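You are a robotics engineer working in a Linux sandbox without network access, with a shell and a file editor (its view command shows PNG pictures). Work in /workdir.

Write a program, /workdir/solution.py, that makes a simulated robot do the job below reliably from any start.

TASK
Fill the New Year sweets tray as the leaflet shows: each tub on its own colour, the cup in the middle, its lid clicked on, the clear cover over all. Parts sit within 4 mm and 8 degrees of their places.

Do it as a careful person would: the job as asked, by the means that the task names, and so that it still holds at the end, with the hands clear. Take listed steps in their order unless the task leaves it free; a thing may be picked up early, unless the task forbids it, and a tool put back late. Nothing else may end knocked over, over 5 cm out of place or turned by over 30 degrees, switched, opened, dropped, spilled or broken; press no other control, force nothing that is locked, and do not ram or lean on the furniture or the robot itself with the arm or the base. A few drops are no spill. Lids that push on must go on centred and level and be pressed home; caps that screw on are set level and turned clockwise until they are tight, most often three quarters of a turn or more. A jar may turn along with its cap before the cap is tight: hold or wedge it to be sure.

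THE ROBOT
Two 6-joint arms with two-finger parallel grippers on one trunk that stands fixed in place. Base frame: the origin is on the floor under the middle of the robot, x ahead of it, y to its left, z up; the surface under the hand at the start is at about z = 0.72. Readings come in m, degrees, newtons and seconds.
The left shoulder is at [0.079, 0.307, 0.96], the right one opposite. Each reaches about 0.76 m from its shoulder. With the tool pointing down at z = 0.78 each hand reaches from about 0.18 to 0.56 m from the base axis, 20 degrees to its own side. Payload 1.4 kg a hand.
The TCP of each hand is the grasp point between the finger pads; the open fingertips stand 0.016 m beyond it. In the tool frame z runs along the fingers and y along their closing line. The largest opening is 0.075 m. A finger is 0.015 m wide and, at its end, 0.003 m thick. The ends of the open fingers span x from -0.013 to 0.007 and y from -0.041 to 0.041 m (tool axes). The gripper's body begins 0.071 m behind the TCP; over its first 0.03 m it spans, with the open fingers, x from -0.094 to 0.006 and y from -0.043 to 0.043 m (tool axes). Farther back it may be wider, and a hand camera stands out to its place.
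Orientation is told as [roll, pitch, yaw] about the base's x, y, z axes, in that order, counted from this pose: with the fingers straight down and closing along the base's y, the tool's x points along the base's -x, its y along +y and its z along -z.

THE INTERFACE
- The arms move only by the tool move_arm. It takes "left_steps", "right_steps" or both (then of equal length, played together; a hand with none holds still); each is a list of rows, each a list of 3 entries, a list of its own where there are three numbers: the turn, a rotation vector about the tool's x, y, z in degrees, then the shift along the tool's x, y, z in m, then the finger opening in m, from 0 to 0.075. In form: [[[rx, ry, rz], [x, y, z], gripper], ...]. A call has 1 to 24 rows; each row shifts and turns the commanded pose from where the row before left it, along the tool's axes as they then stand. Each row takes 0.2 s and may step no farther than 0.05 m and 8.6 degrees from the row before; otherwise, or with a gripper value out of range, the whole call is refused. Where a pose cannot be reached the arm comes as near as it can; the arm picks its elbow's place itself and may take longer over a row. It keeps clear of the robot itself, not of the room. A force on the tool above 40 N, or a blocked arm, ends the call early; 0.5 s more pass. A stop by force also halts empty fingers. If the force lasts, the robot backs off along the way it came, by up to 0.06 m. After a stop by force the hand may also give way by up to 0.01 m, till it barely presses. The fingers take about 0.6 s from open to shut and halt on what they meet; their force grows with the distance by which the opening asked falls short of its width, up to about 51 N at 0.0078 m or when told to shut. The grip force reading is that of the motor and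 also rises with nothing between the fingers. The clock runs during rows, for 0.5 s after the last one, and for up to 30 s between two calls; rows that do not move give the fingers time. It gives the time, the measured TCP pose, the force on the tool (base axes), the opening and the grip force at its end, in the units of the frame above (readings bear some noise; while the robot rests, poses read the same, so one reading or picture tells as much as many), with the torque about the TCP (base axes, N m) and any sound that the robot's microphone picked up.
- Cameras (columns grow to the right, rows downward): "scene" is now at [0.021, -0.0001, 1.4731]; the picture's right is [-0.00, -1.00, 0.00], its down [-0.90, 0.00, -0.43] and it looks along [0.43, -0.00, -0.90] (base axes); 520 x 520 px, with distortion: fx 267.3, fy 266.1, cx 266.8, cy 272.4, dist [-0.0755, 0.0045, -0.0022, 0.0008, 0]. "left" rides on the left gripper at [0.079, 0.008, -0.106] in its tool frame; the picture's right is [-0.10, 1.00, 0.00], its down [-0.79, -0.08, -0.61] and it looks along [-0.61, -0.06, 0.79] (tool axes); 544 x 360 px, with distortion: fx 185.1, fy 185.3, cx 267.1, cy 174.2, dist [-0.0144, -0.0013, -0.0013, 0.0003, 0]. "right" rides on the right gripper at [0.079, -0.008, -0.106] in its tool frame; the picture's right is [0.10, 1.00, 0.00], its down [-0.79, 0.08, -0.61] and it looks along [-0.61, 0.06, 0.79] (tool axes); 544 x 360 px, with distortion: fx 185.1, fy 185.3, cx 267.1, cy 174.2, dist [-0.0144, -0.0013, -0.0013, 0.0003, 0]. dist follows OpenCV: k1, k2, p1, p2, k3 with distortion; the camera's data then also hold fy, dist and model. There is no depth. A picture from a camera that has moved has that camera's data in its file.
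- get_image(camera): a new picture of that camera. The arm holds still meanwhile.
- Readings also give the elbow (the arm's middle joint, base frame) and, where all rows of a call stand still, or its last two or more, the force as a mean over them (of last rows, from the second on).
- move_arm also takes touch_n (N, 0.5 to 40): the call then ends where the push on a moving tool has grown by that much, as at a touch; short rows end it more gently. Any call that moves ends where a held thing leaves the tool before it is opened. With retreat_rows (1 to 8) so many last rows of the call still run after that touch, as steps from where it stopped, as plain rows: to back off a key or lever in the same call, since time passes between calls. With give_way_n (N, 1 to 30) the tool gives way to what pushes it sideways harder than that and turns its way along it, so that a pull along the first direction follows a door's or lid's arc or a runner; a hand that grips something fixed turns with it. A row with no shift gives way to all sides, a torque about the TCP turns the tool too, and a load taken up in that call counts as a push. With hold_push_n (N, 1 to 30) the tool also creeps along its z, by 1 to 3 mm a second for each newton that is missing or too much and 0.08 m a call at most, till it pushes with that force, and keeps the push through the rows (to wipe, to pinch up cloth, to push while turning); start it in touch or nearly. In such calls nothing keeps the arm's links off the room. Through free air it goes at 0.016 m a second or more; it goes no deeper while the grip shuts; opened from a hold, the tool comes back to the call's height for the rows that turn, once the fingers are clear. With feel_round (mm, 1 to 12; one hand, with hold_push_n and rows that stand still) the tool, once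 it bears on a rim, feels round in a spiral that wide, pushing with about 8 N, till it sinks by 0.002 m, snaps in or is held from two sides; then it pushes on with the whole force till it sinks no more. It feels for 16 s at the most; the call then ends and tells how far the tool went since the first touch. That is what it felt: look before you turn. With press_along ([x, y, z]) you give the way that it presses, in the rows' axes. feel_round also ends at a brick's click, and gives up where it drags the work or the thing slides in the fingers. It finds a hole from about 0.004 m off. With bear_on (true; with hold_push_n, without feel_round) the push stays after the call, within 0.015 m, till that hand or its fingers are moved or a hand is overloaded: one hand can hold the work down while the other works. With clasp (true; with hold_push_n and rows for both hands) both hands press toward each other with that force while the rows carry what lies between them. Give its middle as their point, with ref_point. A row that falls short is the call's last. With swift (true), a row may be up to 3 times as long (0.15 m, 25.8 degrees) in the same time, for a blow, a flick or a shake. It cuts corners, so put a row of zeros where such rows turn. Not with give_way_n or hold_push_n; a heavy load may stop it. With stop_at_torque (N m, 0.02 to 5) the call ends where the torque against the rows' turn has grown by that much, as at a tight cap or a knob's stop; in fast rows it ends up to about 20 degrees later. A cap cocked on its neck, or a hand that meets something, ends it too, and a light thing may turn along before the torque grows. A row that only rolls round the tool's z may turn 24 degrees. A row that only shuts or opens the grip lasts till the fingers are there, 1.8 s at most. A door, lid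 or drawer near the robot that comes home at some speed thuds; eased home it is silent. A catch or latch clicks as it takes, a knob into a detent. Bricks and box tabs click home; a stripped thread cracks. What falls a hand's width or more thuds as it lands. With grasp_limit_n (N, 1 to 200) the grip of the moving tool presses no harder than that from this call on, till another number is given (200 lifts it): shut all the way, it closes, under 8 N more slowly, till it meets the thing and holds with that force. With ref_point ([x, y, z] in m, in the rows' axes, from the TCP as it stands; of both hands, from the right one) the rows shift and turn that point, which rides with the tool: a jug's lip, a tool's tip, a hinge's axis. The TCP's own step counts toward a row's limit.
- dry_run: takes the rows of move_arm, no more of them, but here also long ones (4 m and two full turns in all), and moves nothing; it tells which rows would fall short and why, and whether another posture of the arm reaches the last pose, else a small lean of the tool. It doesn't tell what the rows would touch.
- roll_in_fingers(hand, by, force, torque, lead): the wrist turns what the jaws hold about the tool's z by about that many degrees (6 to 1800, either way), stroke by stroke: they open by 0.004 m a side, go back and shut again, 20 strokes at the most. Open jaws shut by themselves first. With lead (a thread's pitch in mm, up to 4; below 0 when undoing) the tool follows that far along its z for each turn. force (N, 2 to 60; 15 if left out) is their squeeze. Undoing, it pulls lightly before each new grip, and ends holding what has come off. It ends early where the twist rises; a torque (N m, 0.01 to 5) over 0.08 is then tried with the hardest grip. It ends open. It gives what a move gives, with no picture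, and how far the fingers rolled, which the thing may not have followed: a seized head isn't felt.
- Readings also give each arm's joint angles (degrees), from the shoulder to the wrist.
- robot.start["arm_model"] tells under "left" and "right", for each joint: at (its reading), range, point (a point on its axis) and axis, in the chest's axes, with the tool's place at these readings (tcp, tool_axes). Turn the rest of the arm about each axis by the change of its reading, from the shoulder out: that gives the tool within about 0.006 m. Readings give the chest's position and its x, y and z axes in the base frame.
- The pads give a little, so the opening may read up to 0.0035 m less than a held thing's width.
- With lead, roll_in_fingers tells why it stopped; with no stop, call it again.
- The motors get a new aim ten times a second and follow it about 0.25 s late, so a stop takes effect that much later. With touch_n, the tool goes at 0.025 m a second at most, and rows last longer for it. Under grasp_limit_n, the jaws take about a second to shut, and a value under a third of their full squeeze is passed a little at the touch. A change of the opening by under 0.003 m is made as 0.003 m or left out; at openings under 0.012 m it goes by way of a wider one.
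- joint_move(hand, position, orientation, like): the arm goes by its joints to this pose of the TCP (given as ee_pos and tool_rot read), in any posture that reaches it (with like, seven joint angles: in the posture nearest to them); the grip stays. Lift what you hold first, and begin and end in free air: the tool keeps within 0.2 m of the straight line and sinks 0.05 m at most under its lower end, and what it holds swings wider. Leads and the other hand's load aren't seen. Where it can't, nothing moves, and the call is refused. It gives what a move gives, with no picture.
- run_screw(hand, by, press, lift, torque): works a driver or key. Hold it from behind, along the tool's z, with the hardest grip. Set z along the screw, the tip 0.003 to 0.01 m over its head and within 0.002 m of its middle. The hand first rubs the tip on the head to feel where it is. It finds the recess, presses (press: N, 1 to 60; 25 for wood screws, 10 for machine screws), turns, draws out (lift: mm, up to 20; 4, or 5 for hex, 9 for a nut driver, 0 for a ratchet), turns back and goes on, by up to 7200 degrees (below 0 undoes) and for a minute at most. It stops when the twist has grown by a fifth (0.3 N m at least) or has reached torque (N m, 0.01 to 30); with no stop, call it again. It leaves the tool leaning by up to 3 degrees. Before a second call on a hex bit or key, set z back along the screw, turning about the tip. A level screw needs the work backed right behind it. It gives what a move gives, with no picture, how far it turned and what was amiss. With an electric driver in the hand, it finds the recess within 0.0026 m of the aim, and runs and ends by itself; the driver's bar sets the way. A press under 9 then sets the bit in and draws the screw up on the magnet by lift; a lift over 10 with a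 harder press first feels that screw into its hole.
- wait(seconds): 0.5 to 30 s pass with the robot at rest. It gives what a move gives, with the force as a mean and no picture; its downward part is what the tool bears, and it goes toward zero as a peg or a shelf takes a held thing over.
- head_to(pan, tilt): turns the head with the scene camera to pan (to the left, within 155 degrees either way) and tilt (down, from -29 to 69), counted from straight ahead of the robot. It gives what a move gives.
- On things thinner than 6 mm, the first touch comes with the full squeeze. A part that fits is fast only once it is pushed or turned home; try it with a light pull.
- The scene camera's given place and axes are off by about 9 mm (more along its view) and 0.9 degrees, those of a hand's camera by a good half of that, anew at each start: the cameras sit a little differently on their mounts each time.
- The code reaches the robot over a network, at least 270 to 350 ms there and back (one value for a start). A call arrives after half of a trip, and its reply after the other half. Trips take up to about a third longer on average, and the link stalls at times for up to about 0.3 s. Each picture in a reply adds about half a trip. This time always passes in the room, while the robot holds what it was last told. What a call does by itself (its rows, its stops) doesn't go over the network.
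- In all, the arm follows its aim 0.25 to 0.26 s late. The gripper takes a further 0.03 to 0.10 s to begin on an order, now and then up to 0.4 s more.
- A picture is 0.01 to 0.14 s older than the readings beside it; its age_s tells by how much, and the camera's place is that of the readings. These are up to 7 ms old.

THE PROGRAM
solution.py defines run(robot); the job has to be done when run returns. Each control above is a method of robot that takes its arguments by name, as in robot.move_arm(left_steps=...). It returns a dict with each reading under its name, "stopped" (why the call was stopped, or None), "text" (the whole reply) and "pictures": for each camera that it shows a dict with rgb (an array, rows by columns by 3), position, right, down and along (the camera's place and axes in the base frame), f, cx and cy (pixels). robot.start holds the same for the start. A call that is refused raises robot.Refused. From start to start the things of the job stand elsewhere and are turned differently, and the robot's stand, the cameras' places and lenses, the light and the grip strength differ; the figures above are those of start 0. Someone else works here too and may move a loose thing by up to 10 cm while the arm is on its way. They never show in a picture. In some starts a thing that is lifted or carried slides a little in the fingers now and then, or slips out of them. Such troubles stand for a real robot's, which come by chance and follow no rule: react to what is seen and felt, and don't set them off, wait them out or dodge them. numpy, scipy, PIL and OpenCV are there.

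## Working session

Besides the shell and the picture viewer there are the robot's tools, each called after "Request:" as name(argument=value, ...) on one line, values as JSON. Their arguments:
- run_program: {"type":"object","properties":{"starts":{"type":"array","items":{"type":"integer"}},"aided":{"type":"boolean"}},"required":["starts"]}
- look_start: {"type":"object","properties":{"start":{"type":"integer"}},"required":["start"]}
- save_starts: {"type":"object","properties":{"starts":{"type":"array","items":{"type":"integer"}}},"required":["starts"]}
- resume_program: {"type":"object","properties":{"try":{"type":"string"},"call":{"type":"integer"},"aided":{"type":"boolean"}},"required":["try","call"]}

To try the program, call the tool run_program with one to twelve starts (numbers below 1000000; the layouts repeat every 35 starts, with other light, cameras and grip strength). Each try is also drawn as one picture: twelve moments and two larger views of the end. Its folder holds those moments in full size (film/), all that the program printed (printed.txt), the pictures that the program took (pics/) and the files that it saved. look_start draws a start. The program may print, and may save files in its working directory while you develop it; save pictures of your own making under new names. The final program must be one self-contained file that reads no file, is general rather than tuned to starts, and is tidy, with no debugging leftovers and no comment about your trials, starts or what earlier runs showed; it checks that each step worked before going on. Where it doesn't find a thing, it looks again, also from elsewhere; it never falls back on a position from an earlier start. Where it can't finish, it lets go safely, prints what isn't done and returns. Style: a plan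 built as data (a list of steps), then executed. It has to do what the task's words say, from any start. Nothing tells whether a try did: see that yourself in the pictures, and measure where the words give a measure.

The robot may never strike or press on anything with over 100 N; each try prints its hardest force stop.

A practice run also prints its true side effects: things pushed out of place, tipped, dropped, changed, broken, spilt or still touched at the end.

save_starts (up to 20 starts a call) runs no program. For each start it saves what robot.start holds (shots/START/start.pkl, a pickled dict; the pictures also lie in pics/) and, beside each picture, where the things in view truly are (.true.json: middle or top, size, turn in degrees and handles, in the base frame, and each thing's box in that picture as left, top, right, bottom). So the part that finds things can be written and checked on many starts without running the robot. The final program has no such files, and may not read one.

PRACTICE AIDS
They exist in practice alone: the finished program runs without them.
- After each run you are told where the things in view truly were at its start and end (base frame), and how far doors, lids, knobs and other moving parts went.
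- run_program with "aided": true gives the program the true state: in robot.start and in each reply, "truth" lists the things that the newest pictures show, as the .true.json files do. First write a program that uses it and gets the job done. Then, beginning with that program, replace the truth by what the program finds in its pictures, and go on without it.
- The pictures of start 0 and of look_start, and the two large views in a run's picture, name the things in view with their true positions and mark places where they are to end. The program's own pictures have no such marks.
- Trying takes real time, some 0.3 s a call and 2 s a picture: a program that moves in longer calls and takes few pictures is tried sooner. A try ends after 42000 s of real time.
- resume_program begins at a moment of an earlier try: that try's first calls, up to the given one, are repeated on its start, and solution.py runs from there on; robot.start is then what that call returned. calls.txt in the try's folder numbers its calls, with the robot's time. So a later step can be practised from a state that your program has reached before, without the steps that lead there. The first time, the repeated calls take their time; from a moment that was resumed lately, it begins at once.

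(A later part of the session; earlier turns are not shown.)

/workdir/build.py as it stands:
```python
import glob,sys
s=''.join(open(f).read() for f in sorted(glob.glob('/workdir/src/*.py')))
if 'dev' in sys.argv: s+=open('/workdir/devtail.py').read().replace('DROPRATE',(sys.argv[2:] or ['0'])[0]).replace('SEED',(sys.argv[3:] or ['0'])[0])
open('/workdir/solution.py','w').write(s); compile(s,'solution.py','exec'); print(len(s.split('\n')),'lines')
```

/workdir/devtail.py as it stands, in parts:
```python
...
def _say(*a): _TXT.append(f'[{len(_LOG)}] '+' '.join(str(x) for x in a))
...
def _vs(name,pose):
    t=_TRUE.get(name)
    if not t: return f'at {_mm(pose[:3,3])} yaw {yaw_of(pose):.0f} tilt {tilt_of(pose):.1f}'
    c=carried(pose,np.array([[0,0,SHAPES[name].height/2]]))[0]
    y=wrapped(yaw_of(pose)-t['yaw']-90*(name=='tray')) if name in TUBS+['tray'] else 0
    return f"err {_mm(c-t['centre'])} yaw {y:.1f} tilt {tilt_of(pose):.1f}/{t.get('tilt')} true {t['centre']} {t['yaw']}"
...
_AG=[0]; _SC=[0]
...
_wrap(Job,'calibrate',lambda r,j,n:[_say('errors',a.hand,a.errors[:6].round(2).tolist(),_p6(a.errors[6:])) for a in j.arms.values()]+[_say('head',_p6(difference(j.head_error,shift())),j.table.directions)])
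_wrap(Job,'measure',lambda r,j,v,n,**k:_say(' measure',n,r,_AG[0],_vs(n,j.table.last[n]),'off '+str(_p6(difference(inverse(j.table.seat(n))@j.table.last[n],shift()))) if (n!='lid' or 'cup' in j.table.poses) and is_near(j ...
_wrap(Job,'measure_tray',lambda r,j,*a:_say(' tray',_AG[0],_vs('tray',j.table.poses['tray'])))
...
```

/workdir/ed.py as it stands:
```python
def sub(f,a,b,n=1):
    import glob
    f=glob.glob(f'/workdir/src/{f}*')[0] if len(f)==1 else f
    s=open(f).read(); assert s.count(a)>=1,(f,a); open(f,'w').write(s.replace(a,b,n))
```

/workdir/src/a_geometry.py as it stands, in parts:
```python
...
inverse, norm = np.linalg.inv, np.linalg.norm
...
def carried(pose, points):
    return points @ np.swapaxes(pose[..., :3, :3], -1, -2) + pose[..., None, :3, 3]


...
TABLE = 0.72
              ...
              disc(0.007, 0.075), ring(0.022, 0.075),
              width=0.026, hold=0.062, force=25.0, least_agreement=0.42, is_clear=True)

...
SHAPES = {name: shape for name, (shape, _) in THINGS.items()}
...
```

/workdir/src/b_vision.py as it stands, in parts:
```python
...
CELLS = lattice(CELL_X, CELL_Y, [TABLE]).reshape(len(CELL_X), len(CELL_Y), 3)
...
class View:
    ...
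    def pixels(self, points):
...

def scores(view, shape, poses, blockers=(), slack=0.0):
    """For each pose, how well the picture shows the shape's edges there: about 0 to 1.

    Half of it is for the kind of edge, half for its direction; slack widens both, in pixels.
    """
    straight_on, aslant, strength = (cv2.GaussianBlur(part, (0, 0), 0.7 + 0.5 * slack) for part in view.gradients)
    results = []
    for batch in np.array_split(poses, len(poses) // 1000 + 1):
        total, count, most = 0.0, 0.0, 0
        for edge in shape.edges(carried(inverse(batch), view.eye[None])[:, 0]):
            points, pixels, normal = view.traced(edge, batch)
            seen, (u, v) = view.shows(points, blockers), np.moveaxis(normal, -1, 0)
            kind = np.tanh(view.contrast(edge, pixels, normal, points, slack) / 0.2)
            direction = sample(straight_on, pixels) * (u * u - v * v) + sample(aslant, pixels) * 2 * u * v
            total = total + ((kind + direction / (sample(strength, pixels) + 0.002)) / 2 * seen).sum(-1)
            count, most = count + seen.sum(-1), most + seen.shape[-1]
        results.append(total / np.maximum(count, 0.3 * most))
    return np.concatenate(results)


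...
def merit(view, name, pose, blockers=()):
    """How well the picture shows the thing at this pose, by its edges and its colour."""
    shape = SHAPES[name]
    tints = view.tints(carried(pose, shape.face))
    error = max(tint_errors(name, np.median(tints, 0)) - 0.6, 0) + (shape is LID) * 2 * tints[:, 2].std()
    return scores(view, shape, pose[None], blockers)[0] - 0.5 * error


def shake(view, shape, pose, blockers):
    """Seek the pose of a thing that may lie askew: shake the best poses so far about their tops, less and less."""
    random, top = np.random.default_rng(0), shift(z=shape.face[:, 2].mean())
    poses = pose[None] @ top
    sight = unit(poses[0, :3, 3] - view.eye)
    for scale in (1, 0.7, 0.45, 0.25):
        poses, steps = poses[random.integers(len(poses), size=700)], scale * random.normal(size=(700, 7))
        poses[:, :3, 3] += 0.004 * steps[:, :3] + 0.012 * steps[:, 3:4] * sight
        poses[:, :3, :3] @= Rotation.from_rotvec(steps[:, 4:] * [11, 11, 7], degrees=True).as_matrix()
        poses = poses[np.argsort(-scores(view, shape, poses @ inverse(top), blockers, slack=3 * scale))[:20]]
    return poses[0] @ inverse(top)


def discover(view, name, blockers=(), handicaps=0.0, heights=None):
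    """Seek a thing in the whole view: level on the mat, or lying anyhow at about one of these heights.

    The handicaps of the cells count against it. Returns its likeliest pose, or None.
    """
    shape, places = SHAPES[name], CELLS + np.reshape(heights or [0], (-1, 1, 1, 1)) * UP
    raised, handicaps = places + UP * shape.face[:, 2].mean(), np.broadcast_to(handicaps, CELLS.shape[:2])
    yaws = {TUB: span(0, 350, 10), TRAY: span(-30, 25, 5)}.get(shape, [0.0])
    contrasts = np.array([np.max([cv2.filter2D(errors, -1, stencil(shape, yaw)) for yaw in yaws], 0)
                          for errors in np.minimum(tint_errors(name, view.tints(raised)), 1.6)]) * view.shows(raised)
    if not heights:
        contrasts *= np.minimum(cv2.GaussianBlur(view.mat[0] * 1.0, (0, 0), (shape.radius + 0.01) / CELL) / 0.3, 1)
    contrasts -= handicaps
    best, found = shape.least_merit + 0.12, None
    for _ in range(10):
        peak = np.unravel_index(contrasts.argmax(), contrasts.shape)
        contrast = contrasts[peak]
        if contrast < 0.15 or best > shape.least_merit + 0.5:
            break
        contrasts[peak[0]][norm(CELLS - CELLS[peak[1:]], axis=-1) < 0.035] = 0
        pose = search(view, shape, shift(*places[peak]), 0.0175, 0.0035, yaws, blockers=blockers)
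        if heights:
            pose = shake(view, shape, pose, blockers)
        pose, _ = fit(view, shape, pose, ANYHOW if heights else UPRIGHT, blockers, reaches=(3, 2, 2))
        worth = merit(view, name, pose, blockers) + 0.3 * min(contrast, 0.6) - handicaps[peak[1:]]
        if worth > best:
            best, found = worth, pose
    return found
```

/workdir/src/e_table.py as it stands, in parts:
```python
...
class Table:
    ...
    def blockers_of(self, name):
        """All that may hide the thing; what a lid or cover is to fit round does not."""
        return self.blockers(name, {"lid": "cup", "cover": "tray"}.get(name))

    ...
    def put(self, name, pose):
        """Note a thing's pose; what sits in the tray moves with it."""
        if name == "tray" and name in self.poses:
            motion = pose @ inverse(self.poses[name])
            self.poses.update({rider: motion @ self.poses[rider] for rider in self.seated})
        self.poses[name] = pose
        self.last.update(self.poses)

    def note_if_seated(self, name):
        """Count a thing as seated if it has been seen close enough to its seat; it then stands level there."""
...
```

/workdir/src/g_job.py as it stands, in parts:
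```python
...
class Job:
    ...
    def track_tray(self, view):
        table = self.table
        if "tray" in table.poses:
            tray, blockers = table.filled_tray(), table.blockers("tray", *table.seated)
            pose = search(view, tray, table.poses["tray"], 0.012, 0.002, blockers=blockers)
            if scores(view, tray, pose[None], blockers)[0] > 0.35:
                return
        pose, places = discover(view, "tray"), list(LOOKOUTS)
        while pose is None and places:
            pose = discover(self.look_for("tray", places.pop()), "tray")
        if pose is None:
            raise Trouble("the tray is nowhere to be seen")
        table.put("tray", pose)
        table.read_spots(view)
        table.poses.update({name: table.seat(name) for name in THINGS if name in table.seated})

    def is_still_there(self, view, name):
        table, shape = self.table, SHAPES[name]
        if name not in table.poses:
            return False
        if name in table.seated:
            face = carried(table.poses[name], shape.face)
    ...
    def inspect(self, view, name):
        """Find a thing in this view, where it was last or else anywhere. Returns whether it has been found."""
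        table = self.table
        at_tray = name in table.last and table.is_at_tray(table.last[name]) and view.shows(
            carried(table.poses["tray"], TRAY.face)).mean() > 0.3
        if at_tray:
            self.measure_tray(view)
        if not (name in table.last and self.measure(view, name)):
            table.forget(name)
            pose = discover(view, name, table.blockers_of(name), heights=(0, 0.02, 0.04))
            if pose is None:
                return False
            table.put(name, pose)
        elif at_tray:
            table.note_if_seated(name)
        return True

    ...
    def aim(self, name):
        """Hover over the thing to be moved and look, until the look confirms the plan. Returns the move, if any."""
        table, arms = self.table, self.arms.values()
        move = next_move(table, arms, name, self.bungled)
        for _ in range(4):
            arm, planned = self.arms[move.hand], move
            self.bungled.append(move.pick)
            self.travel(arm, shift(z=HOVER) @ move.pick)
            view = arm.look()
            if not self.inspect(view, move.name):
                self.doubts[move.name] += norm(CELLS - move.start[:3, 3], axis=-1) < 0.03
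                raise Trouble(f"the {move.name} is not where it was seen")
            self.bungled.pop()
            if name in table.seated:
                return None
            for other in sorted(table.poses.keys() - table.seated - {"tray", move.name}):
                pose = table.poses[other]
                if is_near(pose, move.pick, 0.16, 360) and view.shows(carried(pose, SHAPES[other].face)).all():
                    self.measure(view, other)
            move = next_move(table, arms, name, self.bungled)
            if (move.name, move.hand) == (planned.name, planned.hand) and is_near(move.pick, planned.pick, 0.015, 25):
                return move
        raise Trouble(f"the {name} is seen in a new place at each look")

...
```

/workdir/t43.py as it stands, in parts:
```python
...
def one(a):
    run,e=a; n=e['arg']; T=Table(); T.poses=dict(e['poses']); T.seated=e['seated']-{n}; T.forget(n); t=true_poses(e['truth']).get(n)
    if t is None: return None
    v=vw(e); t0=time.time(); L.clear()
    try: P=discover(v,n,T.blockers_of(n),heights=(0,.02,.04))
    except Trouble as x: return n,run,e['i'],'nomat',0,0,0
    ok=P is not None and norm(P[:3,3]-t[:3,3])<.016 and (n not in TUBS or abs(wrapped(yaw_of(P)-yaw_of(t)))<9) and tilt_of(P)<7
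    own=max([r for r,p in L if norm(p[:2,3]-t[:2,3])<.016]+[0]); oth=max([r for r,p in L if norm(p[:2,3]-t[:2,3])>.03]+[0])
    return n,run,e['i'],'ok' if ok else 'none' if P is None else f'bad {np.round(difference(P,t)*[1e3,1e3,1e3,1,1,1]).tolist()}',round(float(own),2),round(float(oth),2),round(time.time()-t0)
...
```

View /workdir/v/a.png

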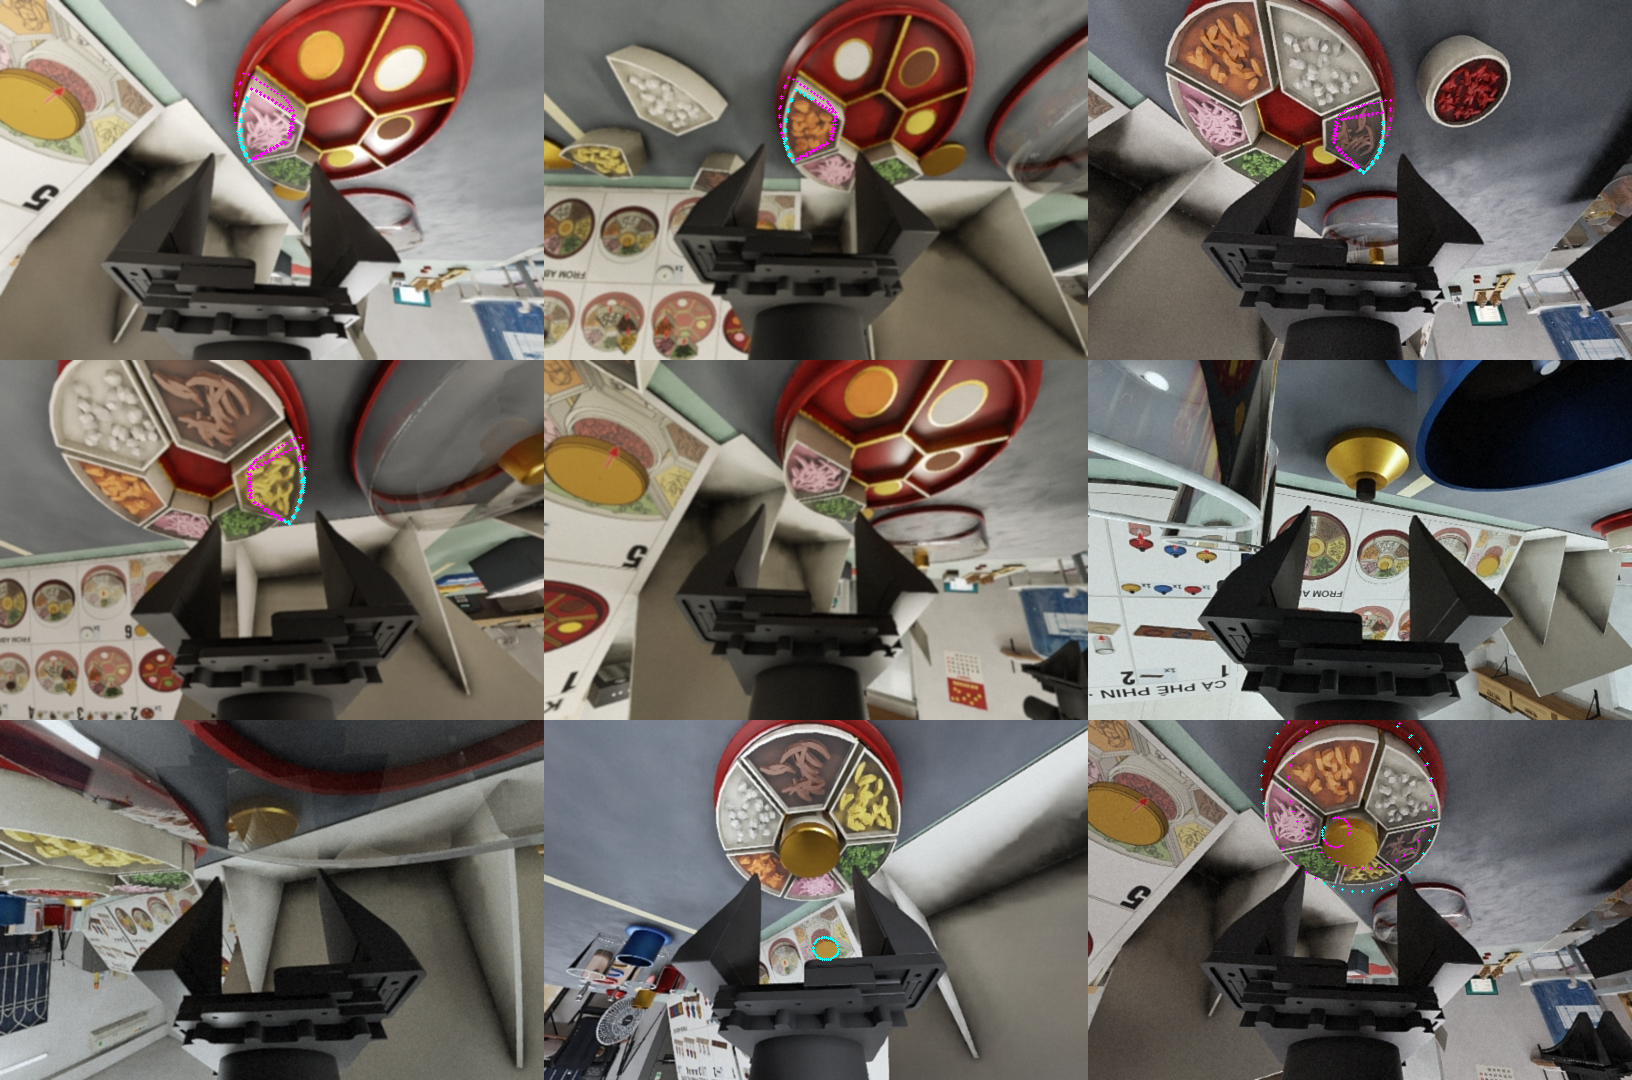

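```bash
cd /workdir && python - <<'E'
from ed import sub
sub('b','''def scores(view, shape, poses, blockers=(), slack=0.0):''','''def scores(view, shape, poses, blockers=(), slack=0.0, least_seen=0.3):''')
sub('b','''    Half of it is for the kind of edge, half for its direction; slack widens both, in pixels.
''','''    Half of it is for the kind of edge, half for its direction; slack widens both, in pixels.
    It falls off where less than the share least_seen of the edges is in sight.
''')
sub('b','np.maximum(count, 0.3 * most)','np.maximum(count, least_seen * most)')
sub('b','return scores(view, shape, pose[None], blockers)[0] - 0.5 * error','return scores(view, shape, pose[None], blockers, least_seen=0.55)[0] - 0.5 * error')
sub('b','''        poses = poses[np.argsort(-scores(view, shape, poses @ inverse(top), blockers, slack=3 * scale))[:20]]
''','''        feet = poses @ inverse(top)
        sunk = np.maximum(TABLE - 0.002 - carried(feet, shape.corners)[..., 2].min(-1), 0)
        poses = poses[np.argsort(30 * sunk - scores(view, shape, feet, blockers, 3 * scale, least_seen=0.9))[:20]]
''')
sub('a','force=25.0, least_agreement','force=25.0, least_merit=0.48, least_agreement')
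sub('g','''            pose = discover(view, name, table.blockers_of(name), heights=(0, 0.02, 0.04))
''','''            handicaps = 2 * np.maximum(norm((CELLS - view.tool[:3, 3])[..., :2], axis=-1) - 0.1, 0)
            pose = discover(view, name, table.blockers_of(name), handicaps, heights=(0, 0.02, 0.04))
''')
sub('t43.py','T.blockers_of(n),heights','T.blockers_of(n),2*np.maximum(norm((CELLS-v.tool[:3,3])[...,:2],axis=-1)-.1,0),heights')
sub('t43.py','norm(P[:3,3]-t[:3,3])<.016','norm(P[:2,3]-t[:2,3])<.025 and abs(P[2,3]-t[2,3])<.006')
sub('t43.py','norm(p[:2,3]-t[:2,3])<.016','norm(p[:2,3]-t[:2,3])<.025')
E
OMP_NUM_THREADS=1 timeout 570 python t43.py
```

```text
green tub [(0.88, 0.0, 5), (0.81, 0.0, 5), (0.93, 0.0, 4), (0.64, 0.0, 13), (0.74, 0.0, 5), (0.94, 0.0, 5)]
pink tub [(0.92, 0.0, 5), (6, 283, 'none', 0.0, 0.0, 4), (0.78, 0.0, 5), (0.83, 0.0, 5), (0.4, 0.0, 14), (0.52, 0.0, 9)]
orange tub [(0.9, 0.0, 5), (0.72, 0.0, 5), (0.87, 0.54, 9), (0.9, 0.0, 5), (0.94, 0.0, 5), (0.91, 0.0, 5)]
white tub [(0.86, 0.0, 4), (0.88, 0.0, 5), (0.47, 0.35, 42), (0.66, 0.0, 5), (0.63, 0.41, 43), (0.79, 0.0, 9)]
brown tub [(0.9, 0.0, 5), (0.81, 0.0, 5), (0.97, 0.0, 5), (0.93, 0.0, 5), (0.73, 0.0, 5), (0.93, 0.0, 5)]
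yellow tub [(0.92, 0.0, 5), (0.81, 0.0, 5), (0.86, 0.0, 5), (3, 356, 'bad [3.0, -8.0, 2.0, -6.0, -10.0, -1.0]', 0.88, 0.0, 5), (0.45, 0.02, 43), (0.86, 0.0, 5)]
cup [(0.68, 0.0, 1), (0.85, 0.0, 1), (0.94, 0.0, 1), (0.91, 0.0, 1), (0.89, 0.0, 1), (0.92, 0.0, 2)]
lid [(8, 589, 'nomat', 0, 0, 0), (8, 487, 'none', 0.0, 0.0, 2), (0.72, 0.2, 4), (8, 558, 'nomat', 0, 0, 0), (0.73, 0.75, 4), (0.71, 0.0, 2)]
cover [(0.7, 0.27, 6), (7, 713, 'bad [-25.0, -339.0, 59.0, 6.0, 30.0, 83.0]', 0.0, 0.44, 8), (0.68, 0.12, 8), (7, 819, 'bad [-48.0, -248.0, 59.0, 29.0, 12.0, 75.0]', 0.0, 0.45, 8), (7, 757, 'bad [-11.0, -244.0, 44.0, 15.0, -18.0, 93.0]', 0.0, 0.43, 8), (7, 766, 'bad [-27.0, -342.0, 61.0, 5.0, 33.0, 80.0]', 0.0, 0.45, 8)]
```

```bash
cd /workdir && python - <<'E'
from ed import sub
sub('a','least_merit=0.48','least_merit=0.5')
sub('b','best, found = shape.least_merit + 0.12, None','best, found = shape.least_merit + (0.2 if heights else 0.12), None')
sub('g','''        if not (name in table.last and self.measure(view, name)):
''','''        is_found = name in table.last and self.measure(view, name, table.last[name])
        if not is_found:
''')
sub('g','''            if pose is None:
                return False
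            table.put(name, pose)
        elif at_tray:
            table.note_if_seated(name)
        return True

    def measure(self, view, name):
        """Refine the pose of a thing that is about where it was last. Returns whether the view shows it there."""
        table, shape, guess = self.table, SHAPES[name], self.table.last[name]
''','''            is_found = pose is not None and self.measure(view, name, pose)
        if is_found and at_tray:
            table.note_if_seated(name)
        return is_found

    def measure(self, view, name, guess):
        """Refine the pose of a thing that is about at this guess. Returns whether the view shows it there."""
        table, shape = self.table, SHAPES[name]
''')
sub('g','self.measure(view, other)','self.measure(view, other, pose)')
sub('devtail.py',"lambda r,j,v,n,**k:_say(' measure',n,r,_AG[0],_vs(n,j.table.last[n])","lambda r,j,v,n,g:n in j.table.last and _say(' measure',n,r,_AG[0],_vs(n,j.table.last[n])")
E
python build.py dev
```

```text
1638 lines
```

Request:
run_program(starts=[4,5,16,8], aided=true)

```text
start 4: the program ran to its end; ended at 928 s after 572 calls; force stops 0; side effects: none; picture: runs/015_start4/film.png
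truly, at the start (base frame, m): lacquer sweets tray middle [0.46, 0.13, 0.729], turned -90.0 degrees; candied kumquat tub middle [0.317, -0.261, 0.737], turned 165.0 degrees; coconut ribbon tub middle [0.237, 0.106, 0.737], turned 130.0 degrees; pumpkin seed tub middle [0.239, -0.022, 0.737], turned 52.0 degrees; candied ginger tub middle [0.563, -0.166, 0.737], turned -29.0 degrees; candied tamarind tub middle [0.514, -0.055, 0.737], turned 106.0 degrees; lotus seed tub middle [0.47, -0.163, 0.737], turned 179.0 degrees; melon seed cup middle [0.382, -0.082, 0.743], turned 44.0 degrees; clear tray cover middle [0.406, 0.365, 0.759], turned -82.0 degrees; gold cup lid middle [0.545, 0.248, 0.725], turned 180.0 degrees; blue phin cup middle [0.44, -0.28, 0.75], turned -90.0 degrees; small coffee glass middle [0.387, -0.36, 0.759], turned -90.0 degrees; gold phin lid middle [0.545, -0.28, 0.737], turned -90.0 degrees; small coffee glass middle [0.475, -0.365, 0.759], turned -90.0 degrees; lantern leaflet middle [0.686, 0.27, 0.853], turned 90.0 degrees; small coffee glass middle [0.563, -0.37, 0.759], turned -90.0 degrees
truly, at the end (base frame, m): lacquer sweets tray middle [0.461, 0.129, 0.729], turned -90.0 degrees; candied kumquat tub middle [0.461, 0.07, 0.744], turned -90.0 degrees; coconut ribbon tub middle [0.512, 0.099, 0.744], turned -30.0 degrees; pumpkin seed tub middle [0.513, 0.159, 0.744], turned 30.0 degrees; candied ginger tub middle [0.461, 0.189, 0.744], turned 90.0 degrees; candied tamarind tub middle [0.409, 0.16, 0.744], turned 150.0 degrees; lotus seed tub middle [0.409, 0.099, 0.744], turned -150.0 degrees; melon seed cup middle [0.462, 0.129, 0.75], turned -73.0 degrees; clear tray cover middle [0.461, 0.128, 0.766], turned 109.0 degrees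; gold cup lid middle [0.462, 0.129, 0.773], turned -171.0 degrees; small coffee glass middle [0.387, -0.36, 0.759], turned -90.0 degrees; coffee serving board middle [0.415, -0.57, 0.729], turned -90.0 degrees; small coffee glass middle [0.475, -0.365, 0.759], turned -90.0 degrees; blue phin cup middle [0.44, -0.28, 0.75], turned -90.0 degrees; red phin cup middle [0.535, -0.465, 0.75], turned -90.0 degrees; mailer leaflet middle [0.517, 0.705, 0.853], turned 90.0 degrees
place white tub: the fingers do not get down beside the white tub
place yellow tub: stopped in row 5 (right hand): the held thing left the tool; the commanded pose is now the measured one

start 5: the program ran to its end; ended at 903 s after 582 calls; force stops 0; side effects: none; picture: runs/015_start5/film.png
truly, at the start (base frame, m): lacquer sweets tray middle [0.51, -0.07, 0.729], turned -90.0 degrees; candied kumquat tub middle [0.304, -0.301, 0.737], turned 125.0 degrees; coconut ribbon tub middle [0.422, -0.235, 0.737], turned -157.0 degrees; pumpkin seed tub middle [0.517, -0.245, 0.737], turned -16.0 degrees; candied ginger tub middle [0.605, -0.376, 0.737], turned 178.0 degrees; candied tamarind tub middle [0.619, -0.236, 0.737], turned 8.0 degrees; lotus seed tub middle [0.5, -0.369, 0.737], turned 154.0 degrees; melon seed cup middle [0.315, -0.117, 0.743], turned 154.0 degrees; clear tray cover middle [0.467, 0.15, 0.759], turned -93.0 degrees; gold cup lid middle [0.595, 0.048, 0.725], turned 180.0 degrees; blue phin cup middle [0.49, -0.48, 0.75], turned -90.0 degrees; small coffee glass middle [0.437, -0.56, 0.759], turned -90.0 degrees; gold phin lid middle [0.595, -0.48, 0.737], turned -90.0 degrees
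truly, at the end (base frame, m): lacquer sweets tray middle [0.51, -0.071, 0.729], turned -90.0 degrees; candied kumquat tub middle [0.511, -0.131, 0.744], turned -90.0 degrees; coconut ribbon tub middle [0.561, -0.1, 0.744], turned -30.0 degrees; pumpkin seed tub middle [0.562, -0.041, 0.744], turned 31.0 degrees; candied ginger tub middle [0.51, -0.01, 0.744], turned 91.0 degrees; candied tamarind tub middle [0.458, -0.04, 0.744], turned 150.0 degrees; lotus seed tub middle [0.458, -0.101, 0.744], turned -150.0 degrees; melon seed cup middle [0.51, -0.072, 0.75], turned -180.0 degrees; clear tray cover middle [0.511, -0.072, 0.766], turned 173.0 degrees; gold cup lid middle [0.51, -0.072, 0.773], turned 156.0 degrees; brass clamp frame middle [0.233, 0.72, 0.732], turned -90.0 degrees; small coffee glass middle [0.437, -0.56, 0.759], turned -90.0 degrees; frame rest middle [0.233, 0.72, 0.725], turned -90.0 degrees; blue phin cup middle [0.49, -0.48, 0.75], turned -90.0 degrees; small coffee glass middle [0.525, -0.565, 0.759], turned -90.0 degrees; mailer leaflet middle [0.567, 0.505, 0.853], turned 90.0 degrees
place pink tub: the pink tub does not sit right

start 16: the program ran to its end; ended at 700 s after 427 calls; force stops 0; side effects: none; picture: runs/015_start16/film.png
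truly, at the start (base frame, m): lacquer sweets tray middle [0.564, 0.118, 0.729], turned -89.0 degrees; candied kumquat tub middle [0.417, -0.155, 0.737], turned 4.0 degrees; coconut ribbon tub middle [0.499, -0.079, 0.737], turned 177.0 degrees; pumpkin seed tub middle [0.586, -0.103, 0.737], turned 0.0 degrees; candied ginger tub middle [0.667, -0.155, 0.737], turned -177.0 degrees; candied tamarind tub middle [0.661, -0.046, 0.737], turned 6.0 degrees; lotus seed tub middle [0.388, 0.023, 0.737], turned 56.0 degrees; melon seed cup middle [0.401, 0.252, 0.743], turned 69.0 degrees; clear tray cover middle [0.56, 0.37, 0.759], turned -90.0 degrees; gold cup lid middle [0.645, 0.248, 0.725], turned 180.0 degrees; small coffee glass middle [0.487, -0.36, 0.759], turned -90.0 degrees; coffee serving board middle [0.515, -0.57, 0.729], turned -90.0 degrees; small coffee glass middle [0.575, -0.365, 0.759], turned -90.0 degrees; blue phin cup middle [0.54, -0.28, 0.75], turned -90.0 degrees; red phin cup middle [0.635, -0.465, 0.75], turned -90.0 degrees; small coffee glass middle [0.663, -0.37, 0.759], turned -90.0 degrees
truly, at the end (base frame, m): lacquer sweets tray middle [0.564, 0.119, 0.729], turned -89.0 degrees; candied kumquat tub middle [0.565, 0.059, 0.744], turned -89.0 degrees; coconut ribbon tub middle [0.616, 0.089, 0.744], turned -28.0 degrees; pumpkin seed tub middle [0.615, 0.149, 0.744], turned 31.0 degrees; candied ginger tub middle [0.667, -0.155, 0.737], turned -177.0 degrees; candied tamarind tub middle [0.661, -0.046, 0.737], turned 6.0 degrees; lotus seed tub middle [0.512, 0.089, 0.744], turned -150.0 degrees; melon seed cup middle [0.401, 0.252, 0.743], turned 69.0 degrees; clear tray cover middle [0.56, 0.37, 0.759], turned -90.0 degrees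; gold cup lid middle [0.645, 0.248, 0.725], turned 180.0 degrees; small coffee glass middle [0.487, -0.36, 0.759], turned -90.0 degrees; coffee serving board middle [0.515, -0.57, 0.729], turned -90.0 degrees; small coffee glass middle [0.575, -0.365, 0.759], turned -90.0 degrees; blue phin cup middle [0.54, -0.28, 0.75], turned -90.0 degrees
place green tub: the green tub does not sit right
place pink tub: the pink tub is not where it was seen
place brown tub: no hand can bring the brown tub to its place
place brown tub: no hand can bring the brown tub to its place
place brown tub: no hand can bring the brown tub to its place
place brown tub: no hand can bring the brown tub to its place
place brown tub: no hand can bring the brown tub to its place
place brown tub: no hand can bring the brown tub to its place
place brown tub: no hand can bring the brown tub to its place
place brown tub: no hand can bring the brown tub to its place
place brown tub: no hand can bring the brown tub to its place
place brown tub: no hand can bring the brown tub to its place
place brown tub: no hand can bring the brown tub to its place
place brown tub: no hand can bring the brown tub to its place
not done: place brown tub
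not done: place yellow tub
not done: place cup
not done: place lid
not done: click lid
not done: place cover

start 8: the program ran to its end; ended at 924 s after 595 calls; force stops 0; side effects: none; picture: runs/015_start8/film.png
truly, at the start (base frame, m): lacquer sweets tray middle [0.56, -0.07, 0.729], turned -90.0 degrees; candied kumquat tub middle [0.445, -0.373, 0.737], turned 35.0 degrees; coconut ribbon tub middle [0.512, -0.25, 0.737], turned -173.0 degrees; pumpkin seed tub middle [0.36, -0.259, 0.737], turned 16.0 degrees; candied ginger tub middle [0.582, -0.367, 0.737], turned -178.0 degrees; candied tamarind tub middle [0.408, -0.134, 0.737], turned 4.0 degrees; lotus seed tub middle [0.595, -0.248, 0.737], turned -179.0 degrees; melon seed cup middle [0.402, 0.032, 0.743], turned 35.0 degrees; clear tray cover middle [0.56, 0.17, 0.759], turned -90.0 degrees; gold cup lid middle [0.645, 0.048, 0.725], turned 180.0 degrees; small coffee glass middle [0.487, -0.56, 0.759], turned -90.0 degrees; blue phin cup middle [0.54, -0.48, 0.75], turned -90.0 degrees; small coffee glass middle [0.575, -0.565, 0.759], turned -90.0 degrees; coffee serving board middle [0.515, -0.77, 0.729], turned -90.0 degrees; red phin cup middle [0.635, -0.665, 0.75], turned -90.0 degrees; small coffee glass middle [0.663, -0.57, 0.759], turned -90.0 degrees
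truly, at the end (base frame, m): lacquer sweets tray middle [0.561, -0.07, 0.729], turned -90.0 degrees; candied kumquat tub middle [0.56, -0.131, 0.744], turned -90.0 degrees; coconut ribbon tub middle [0.613, -0.101, 0.744], turned -31.0 degrees; pumpkin seed tub middle [0.612, -0.041, 0.744], turned 30.0 degrees; candied ginger tub middle [0.561, -0.011, 0.744], turned 89.0 degrees; candied tamarind tub middle [0.508, -0.04, 0.744], turned 150.0 degrees; lotus seed tub middle [0.508, -0.1, 0.744], turned -150.0 degrees; melon seed cup middle [0.559, -0.071, 0.75], turned 109.0 degrees; clear tray cover middle [0.562, -0.071, 0.766], turned 132.0 degrees; gold cup lid middle [0.559, -0.071, 0.773], turned 89.0 degrees; brass clamp frame middle [0.283, 0.72, 0.732], turned -90.0 degrees; frame rest middle [0.283, 0.72, 0.725], turned -90.0 degrees; small coffee glass middle [0.487, -0.56, 0.759], turned -90.0 degrees; blue phin cup middle [0.54, -0.48, 0.75], turned -90.0 degrees; small coffee glass middle [0.575, -0.565, 0.759], turned -90.0 degrees
place lid: the lid does not sit right
```

```bash
cd /workdir && ctx(){ grep -v 'cal ag\|every row\|settle 0.001' runs/$1/log.txt | grep -B${3:-6} -A${4:-3} -m1 "$2" | sed "s/ true \[.*\] [-0-9.]* / /; s/ true \[.*//; s/, /,/g" | cut -c1-170; echo; }; ctx 015_start4 'do not get down' 5 6; ctx 015_start5 'not sit right' 10 12; ctx 015_start16 'not sit right' 10 8; ctx 015_start16 'not where it was seen' 6 6;  ctx 015_start8 'not sit right' 10 8; grep 'discover brown\|discover yellow' runs/015_start16/log.txt | head
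```

```text
[244] plan white tub seat left lean 45 cant -0 tilt 0 cost 10.0 pick [478.3,-148.5,756.7] q [-41.0,72.0,50.0,25.0,31.0,38.0]
[249]  measure white tub True 0.8 err [3.9,2.0,5.1] yaw 2.1 tilt 0.3/0 
[249]  measure yellow tub False 0.44 err [6.4,10.1,0.0] yaw 1.3 tilt 0.0/0 
[249] plan white tub seat left lean 40 cant -0 tilt 0 cost 7.5 pick [473.8,-153.6,762.3] q [-43.0,76.0,38.0,36.0,28.0,38.0]
[255]    sink [4.3,-1.7,27.1,-0.8,-1.0,0.1] [5.4,-5.7,-0.1]
[255] PRINT place white tub: the fingers do not get down beside the white tub
[262] == survey t None cpu 44 seated 3 missing []
[262] plan white tub seat right lean 20 cant 0 tilt 4 cost 10.6 pick [474.0,-165.6,763.4] q [16.0,46.0,89.0,39.0,-19.0,-74.0]
[267]  measure white tub True 1.0 err [3.6,7.4,-3.2] yaw 1.7 tilt 0.3/0 
[267]  measure yellow tub True 0.98 err [3.0,9.9,-3.6] yaw 2.1 tilt 0.3/0 
[267] plan white tub lift aside right lean -25 cant 0 tilt 0 cost 10.1 pick [473.7,-156.8,755.1] q [32.0,70.0,56.0,68.0,21.0,-57.0]
[272]  measure white tub True 0.96 err [1.4,4.5,-1.2] yaw 1.6 tilt 0.1/0 

[115]  measure orange tub True 0.84 err [-5.1,-4.4,-0.5] yaw 0.3 tilt 0.6/0 
[115] plan pink tub seat right lean 35 cant -0 tilt 0 cost 5.7 pick [414.6,-229.9,756.4] q [21.0,36.0,113.0,29.0,35.0,86.0]
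[121]    sink [0.4,1.0,-0.0,-0.0,-0.3,-0.0] [0.3,-0.4,0.4]
[123]    shut 0.0522 9.3
[129]  grip 0.75 err [-2.7,-1.9,-0.3] yaw 0.6 tilt 0.4/0 slid [0.1,1.0,0.4,0.3,-0.4,0.4]
[129]  tray 0.67 err [-2.6,-1.4,-0.1] yaw 0.3 tilt 0.3/0
[139]    settle 0.0005 7 [-0.2,0.2,-0.6,-0.0,0.0,0.0]
[141]    sink [6.0,1.3,10.8,0.8,-1.3,-0.2] [-4.6,-0.5,4.1]
[146]  tray 0.64 err [-2.5,-1.4,0.0] yaw 0.5 tilt 0.4/0
[146]  measure pink tub True 0.67 err [2.3,11.6,-5.6] yaw 0.7 tilt 5.8/14 off [-1.6,15.2,1.1,3.7,-4.1,-1.7]
[146] PRINT place pink tub: the pink tub does not sit right
[153] == survey t None cpu 31 seated 1 missing []
[157]  look_for pink tub [566.0,-87.0]
[157]  tray 0.98 err [-3.7,-0.5,-0.8] yaw 0.5 tilt 0.1/0
[157]  measure pink tub True 0.97 err [-3.6,0.9,-1.4] yaw 1.1 tilt 11.6/14 off [2.1,2.6,6.6,3.4,-11.0,-1.1]
[157] plan pink tub seat right lean 25 cant -11 tilt 4 cost 7.6 pick [551.5,-101.8,769.1] q [22.0,51.0,83.0,16.0,-9.0,-37.0]
[162]  tray 0.74 err [-2.6,-1.8,0.0] yaw 0.2 tilt 0.6/0
[162]  measure pink tub True 0.92 err [-1.9,-1.5,-0.3] yaw 0.5 tilt 13.8/14 off [3.8,2.1,6.3,2.8,-12.8,-1.3]
[162] plan pink tub seat right lean 30 cant -13 tilt 8 cost 7.0 pick [552.2,-104.2,769.8] q [22.0,48.0,91.0,7.0,-10.0,-38.0]
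[171]    sink [-1.4,-0.1,-0.8,-0.0,0.0,-0.0] [-1.9,-0.6,1.1]
[173]    shut 0.0525 8.2
[180]  grip 0.81 err [-2.9,-2.3,-0.4] yaw 0.4 tilt 9.3/9 slid [-0.1,1.5,0.6,0.3,-0.2,0.5]
[180]  tray 0.68 err [-2.3,-1.1,-0.1] yaw 0.1 tilt 0.4/0

[113]    sink [-0.9,-0.0,-0.2,-0.1,0.1,0.1] [0.0,0.3,0.4]
[114]    shut 0.0526 8.0
[122]  grip 0.78 err [-0.4,-8.4,2.2] yaw -1.4 tilt 3.6/3 slid [-0.0,0.6,0.4,-0.3,0.1,0.1]
[122]  tray 0.83 err [-0.8,-8.3,2.0] yaw -1.2 tilt 0.1/0
[134]    settle 0.0005 7 [-0.1,-0.3,0.1,-0.1,-0.1,0.1]
[136]    sink [5.5,-0.0,7.8,-0.4,-1.3,0.0] [-7.9,1.4,1.1]
[141]  tray 0.87 err [-1.1,-9.6,1.3] yaw -1.4 tilt 0.2/0
[141]  measure green tub False 0.44 err [-4.6,-8.4,-5.8] yaw -1.2 tilt 0.1/19 off [0.9,1.2,0.4,0.0,0.2,0.2]
[141]  discover green tub err [-0.8,-11.2,1.1] yaw -1.6 tilt 18.7/19
[141]  measure green tub True 0.92 err [-0.8,-11.2,1.1] yaw -1.6 tilt 18.7/19 off [8.3,-3.3,8.2,-0.7,-18.5,-0.3]
[141] PRINT place green tub: the green tub does not sit right
[146] == survey t None cpu 43 seated 0 missing []
[151]  look_for green tub [624.1,139.3]
[151]  tray 0.99 err [-1.3,-7.5,1.1] yaw -1.2 tilt 0.1/0
[151]  measure green tub True 0.94 err [-1.1,-8.9,1.5] yaw -1.7 tilt 18.4/19 off [8.1,-3.2,9.0,-0.3,-18.3,-0.5]
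[151] plan green tub seat left lean 30 cant 18 tilt 4 cost 6.5 pick [610.1,141.2,772.5] q [-17.0,56.0,75.0,15.0,9.0,46.0]
[154]  tray 0.9 err [-0.5,-8.0,1.7] yaw -1.1 tilt 0.1/0
[154]  measure green tub True 0.94 err [-0.4,-9.2,1.5] yaw -1.3 tilt 18.9/19 off [8.3,-3.3,8.4,-0.7,-18.8,-0.3]
[154] plan green tub seat left lean 30 cant 19 tilt 4 cost 6.8 pick [610.6,140.9,772.4] q [-17.0,56.0,76.0,14.0,8.0,46.0]

[223]    sink [-0.2,0.4,1.0,-0.0,0.1,0.3] [-1.0,0.6,1.0]
[226]  measure pink tub True 0.99 err [-8.5,-4.7,-0.4] yaw -0.7 tilt 0.1/0 
[230] == survey t None cpu 54 seated 1 missing []
[230] plan pink tub seat right lean 50 cant 0 tilt 4 cost 16.2 pick [341.2,-106.9,755.5] q [18.0,37.0,118.0,27.0,-50.0,-94.0]
[235]  measure pink tub False 0.07 err [53.5,-71.7,-0.4] yaw -6.7 tilt 0.1/0 
[235]  discover pink tub None
[235] PRINT place pink tub: the pink tub is not where it was seen
[241]  discover pink tub err [-5.4,-4.8,-0.0] yaw -1.0 tilt 0.0/0
[241] == survey t None cpu 73 seated 1 missing []
[241] plan pink tub seat left lean -5 cant 7 tilt 12 cost 15.1 pick [276.8,-32.2,757.4] q [-60.0,55.0,76.0,53.0,-7.0,3.0]
[246]  measure pink tub True 1.0 err [-6.6,-6.1,4.2] yaw -1.4 tilt 0.1/0 
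[246]  measure white tub True 0.99 err [-4.2,-8.0,2.7] yaw -1.1 tilt 0.3/0 
[246] plan pink tub seat left lean -5 cant 7 tilt 12 cost 13.0 pick [275.6,-33.5,761.6] q [-60.0,55.0,76.0,53.0,-7.0,3.0]

[444]  measure lid True 0.93 err [-2.5,-4.7,1.6] yaw 0.0 tilt 0.3/0 
[444] plan lid seat left lean 40 cant -0 tilt 0 cost 11.9 pick [635.3,45.2,741.4] q [-25.0,73.0,51.0,17.0,-6.0,-8.0]
[450]    sink [0.3,-0.1,0.7,-0.1,0.1,0.0] [-3.0,1.6,1.9]
[451]    shut 0.0558 10.9
[458]  grip 0.79 err [-4.3,-5.8,1.6] yaw 0.0 tilt 0.5/0 slid [0.4,-1.2,0.0,-0.1,-0.3,-0.0]
[458]  tray 0.8 err [-3.9,-6.7,1.8] yaw -0.2 tilt 0.2/0
[470]    settle 0.0005 8 [0.4,0.3,0.4,0.0,0.0,0.1]
[472]    sink [2.4,-1.3,5.7,-0.6,-0.7,0.1] [-0.7,-0.7,0.4]
[477]  tray 0.85 err [-2.6,-4.9,2.5] yaw 0.0 tilt 0.2/0
[477]  measure lid True 0.93 err [-3.1,-3.6,1.8] yaw 0.0 tilt 8.1/10 off [2.1,-2.5,2.6,8.1,1.8,-0.2]
[477] PRINT place lid: the lid does not sit right
[481] == survey t None cpu 64 seated 7 missing []
[486]  look_for lid [559.7,-77.9]
[486]  tray 0.9 err [-5.4,-2.0,0.8] yaw 0.2 tilt 0.3/0
[486]  measure lid True 0.72 err [-5.9,-1.4,0.0] yaw 0.0 tilt 10.1/10 off [1.9,-3.0,2.6,10.3,1.1,-0.4]
[486] plan lid seat right lean 25 cant 4 tilt 0 cost 1.9 pick [556.1,-84.3,789.7] q [18.0,61.0,58.0,44.0,-30.0,-51.0]
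[490]  tray 0.93 err [-4.0,-3.6,0.9] yaw -0.0 tilt 0.2/0
[490]  measure lid True 0.93 err [-4.5,-3.6,0.6] yaw 0.0 tilt 12.5/10 off [1.9,-3.2,3.1,12.4,1.6,-0.2]
[490] plan lid seat right lean 25 cant 5 tilt 0 cost 1.4 pick [557.5,-87.0,790.0] q [17.0,61.0,58.0,43.0,-33.0,-51.0]

[69]  discover brown tub err [-6.0, -12.3, -0.1] yaw -2.6 tilt 0.0/0 true [0.661, -0.046, 0.737] 6.0
[69]  discover yellow tub err [-6.6, -12.8, -0.1] yaw -1.2 tilt 0.1/0 true [0.667, -0.155, 0.737] -177.0
```

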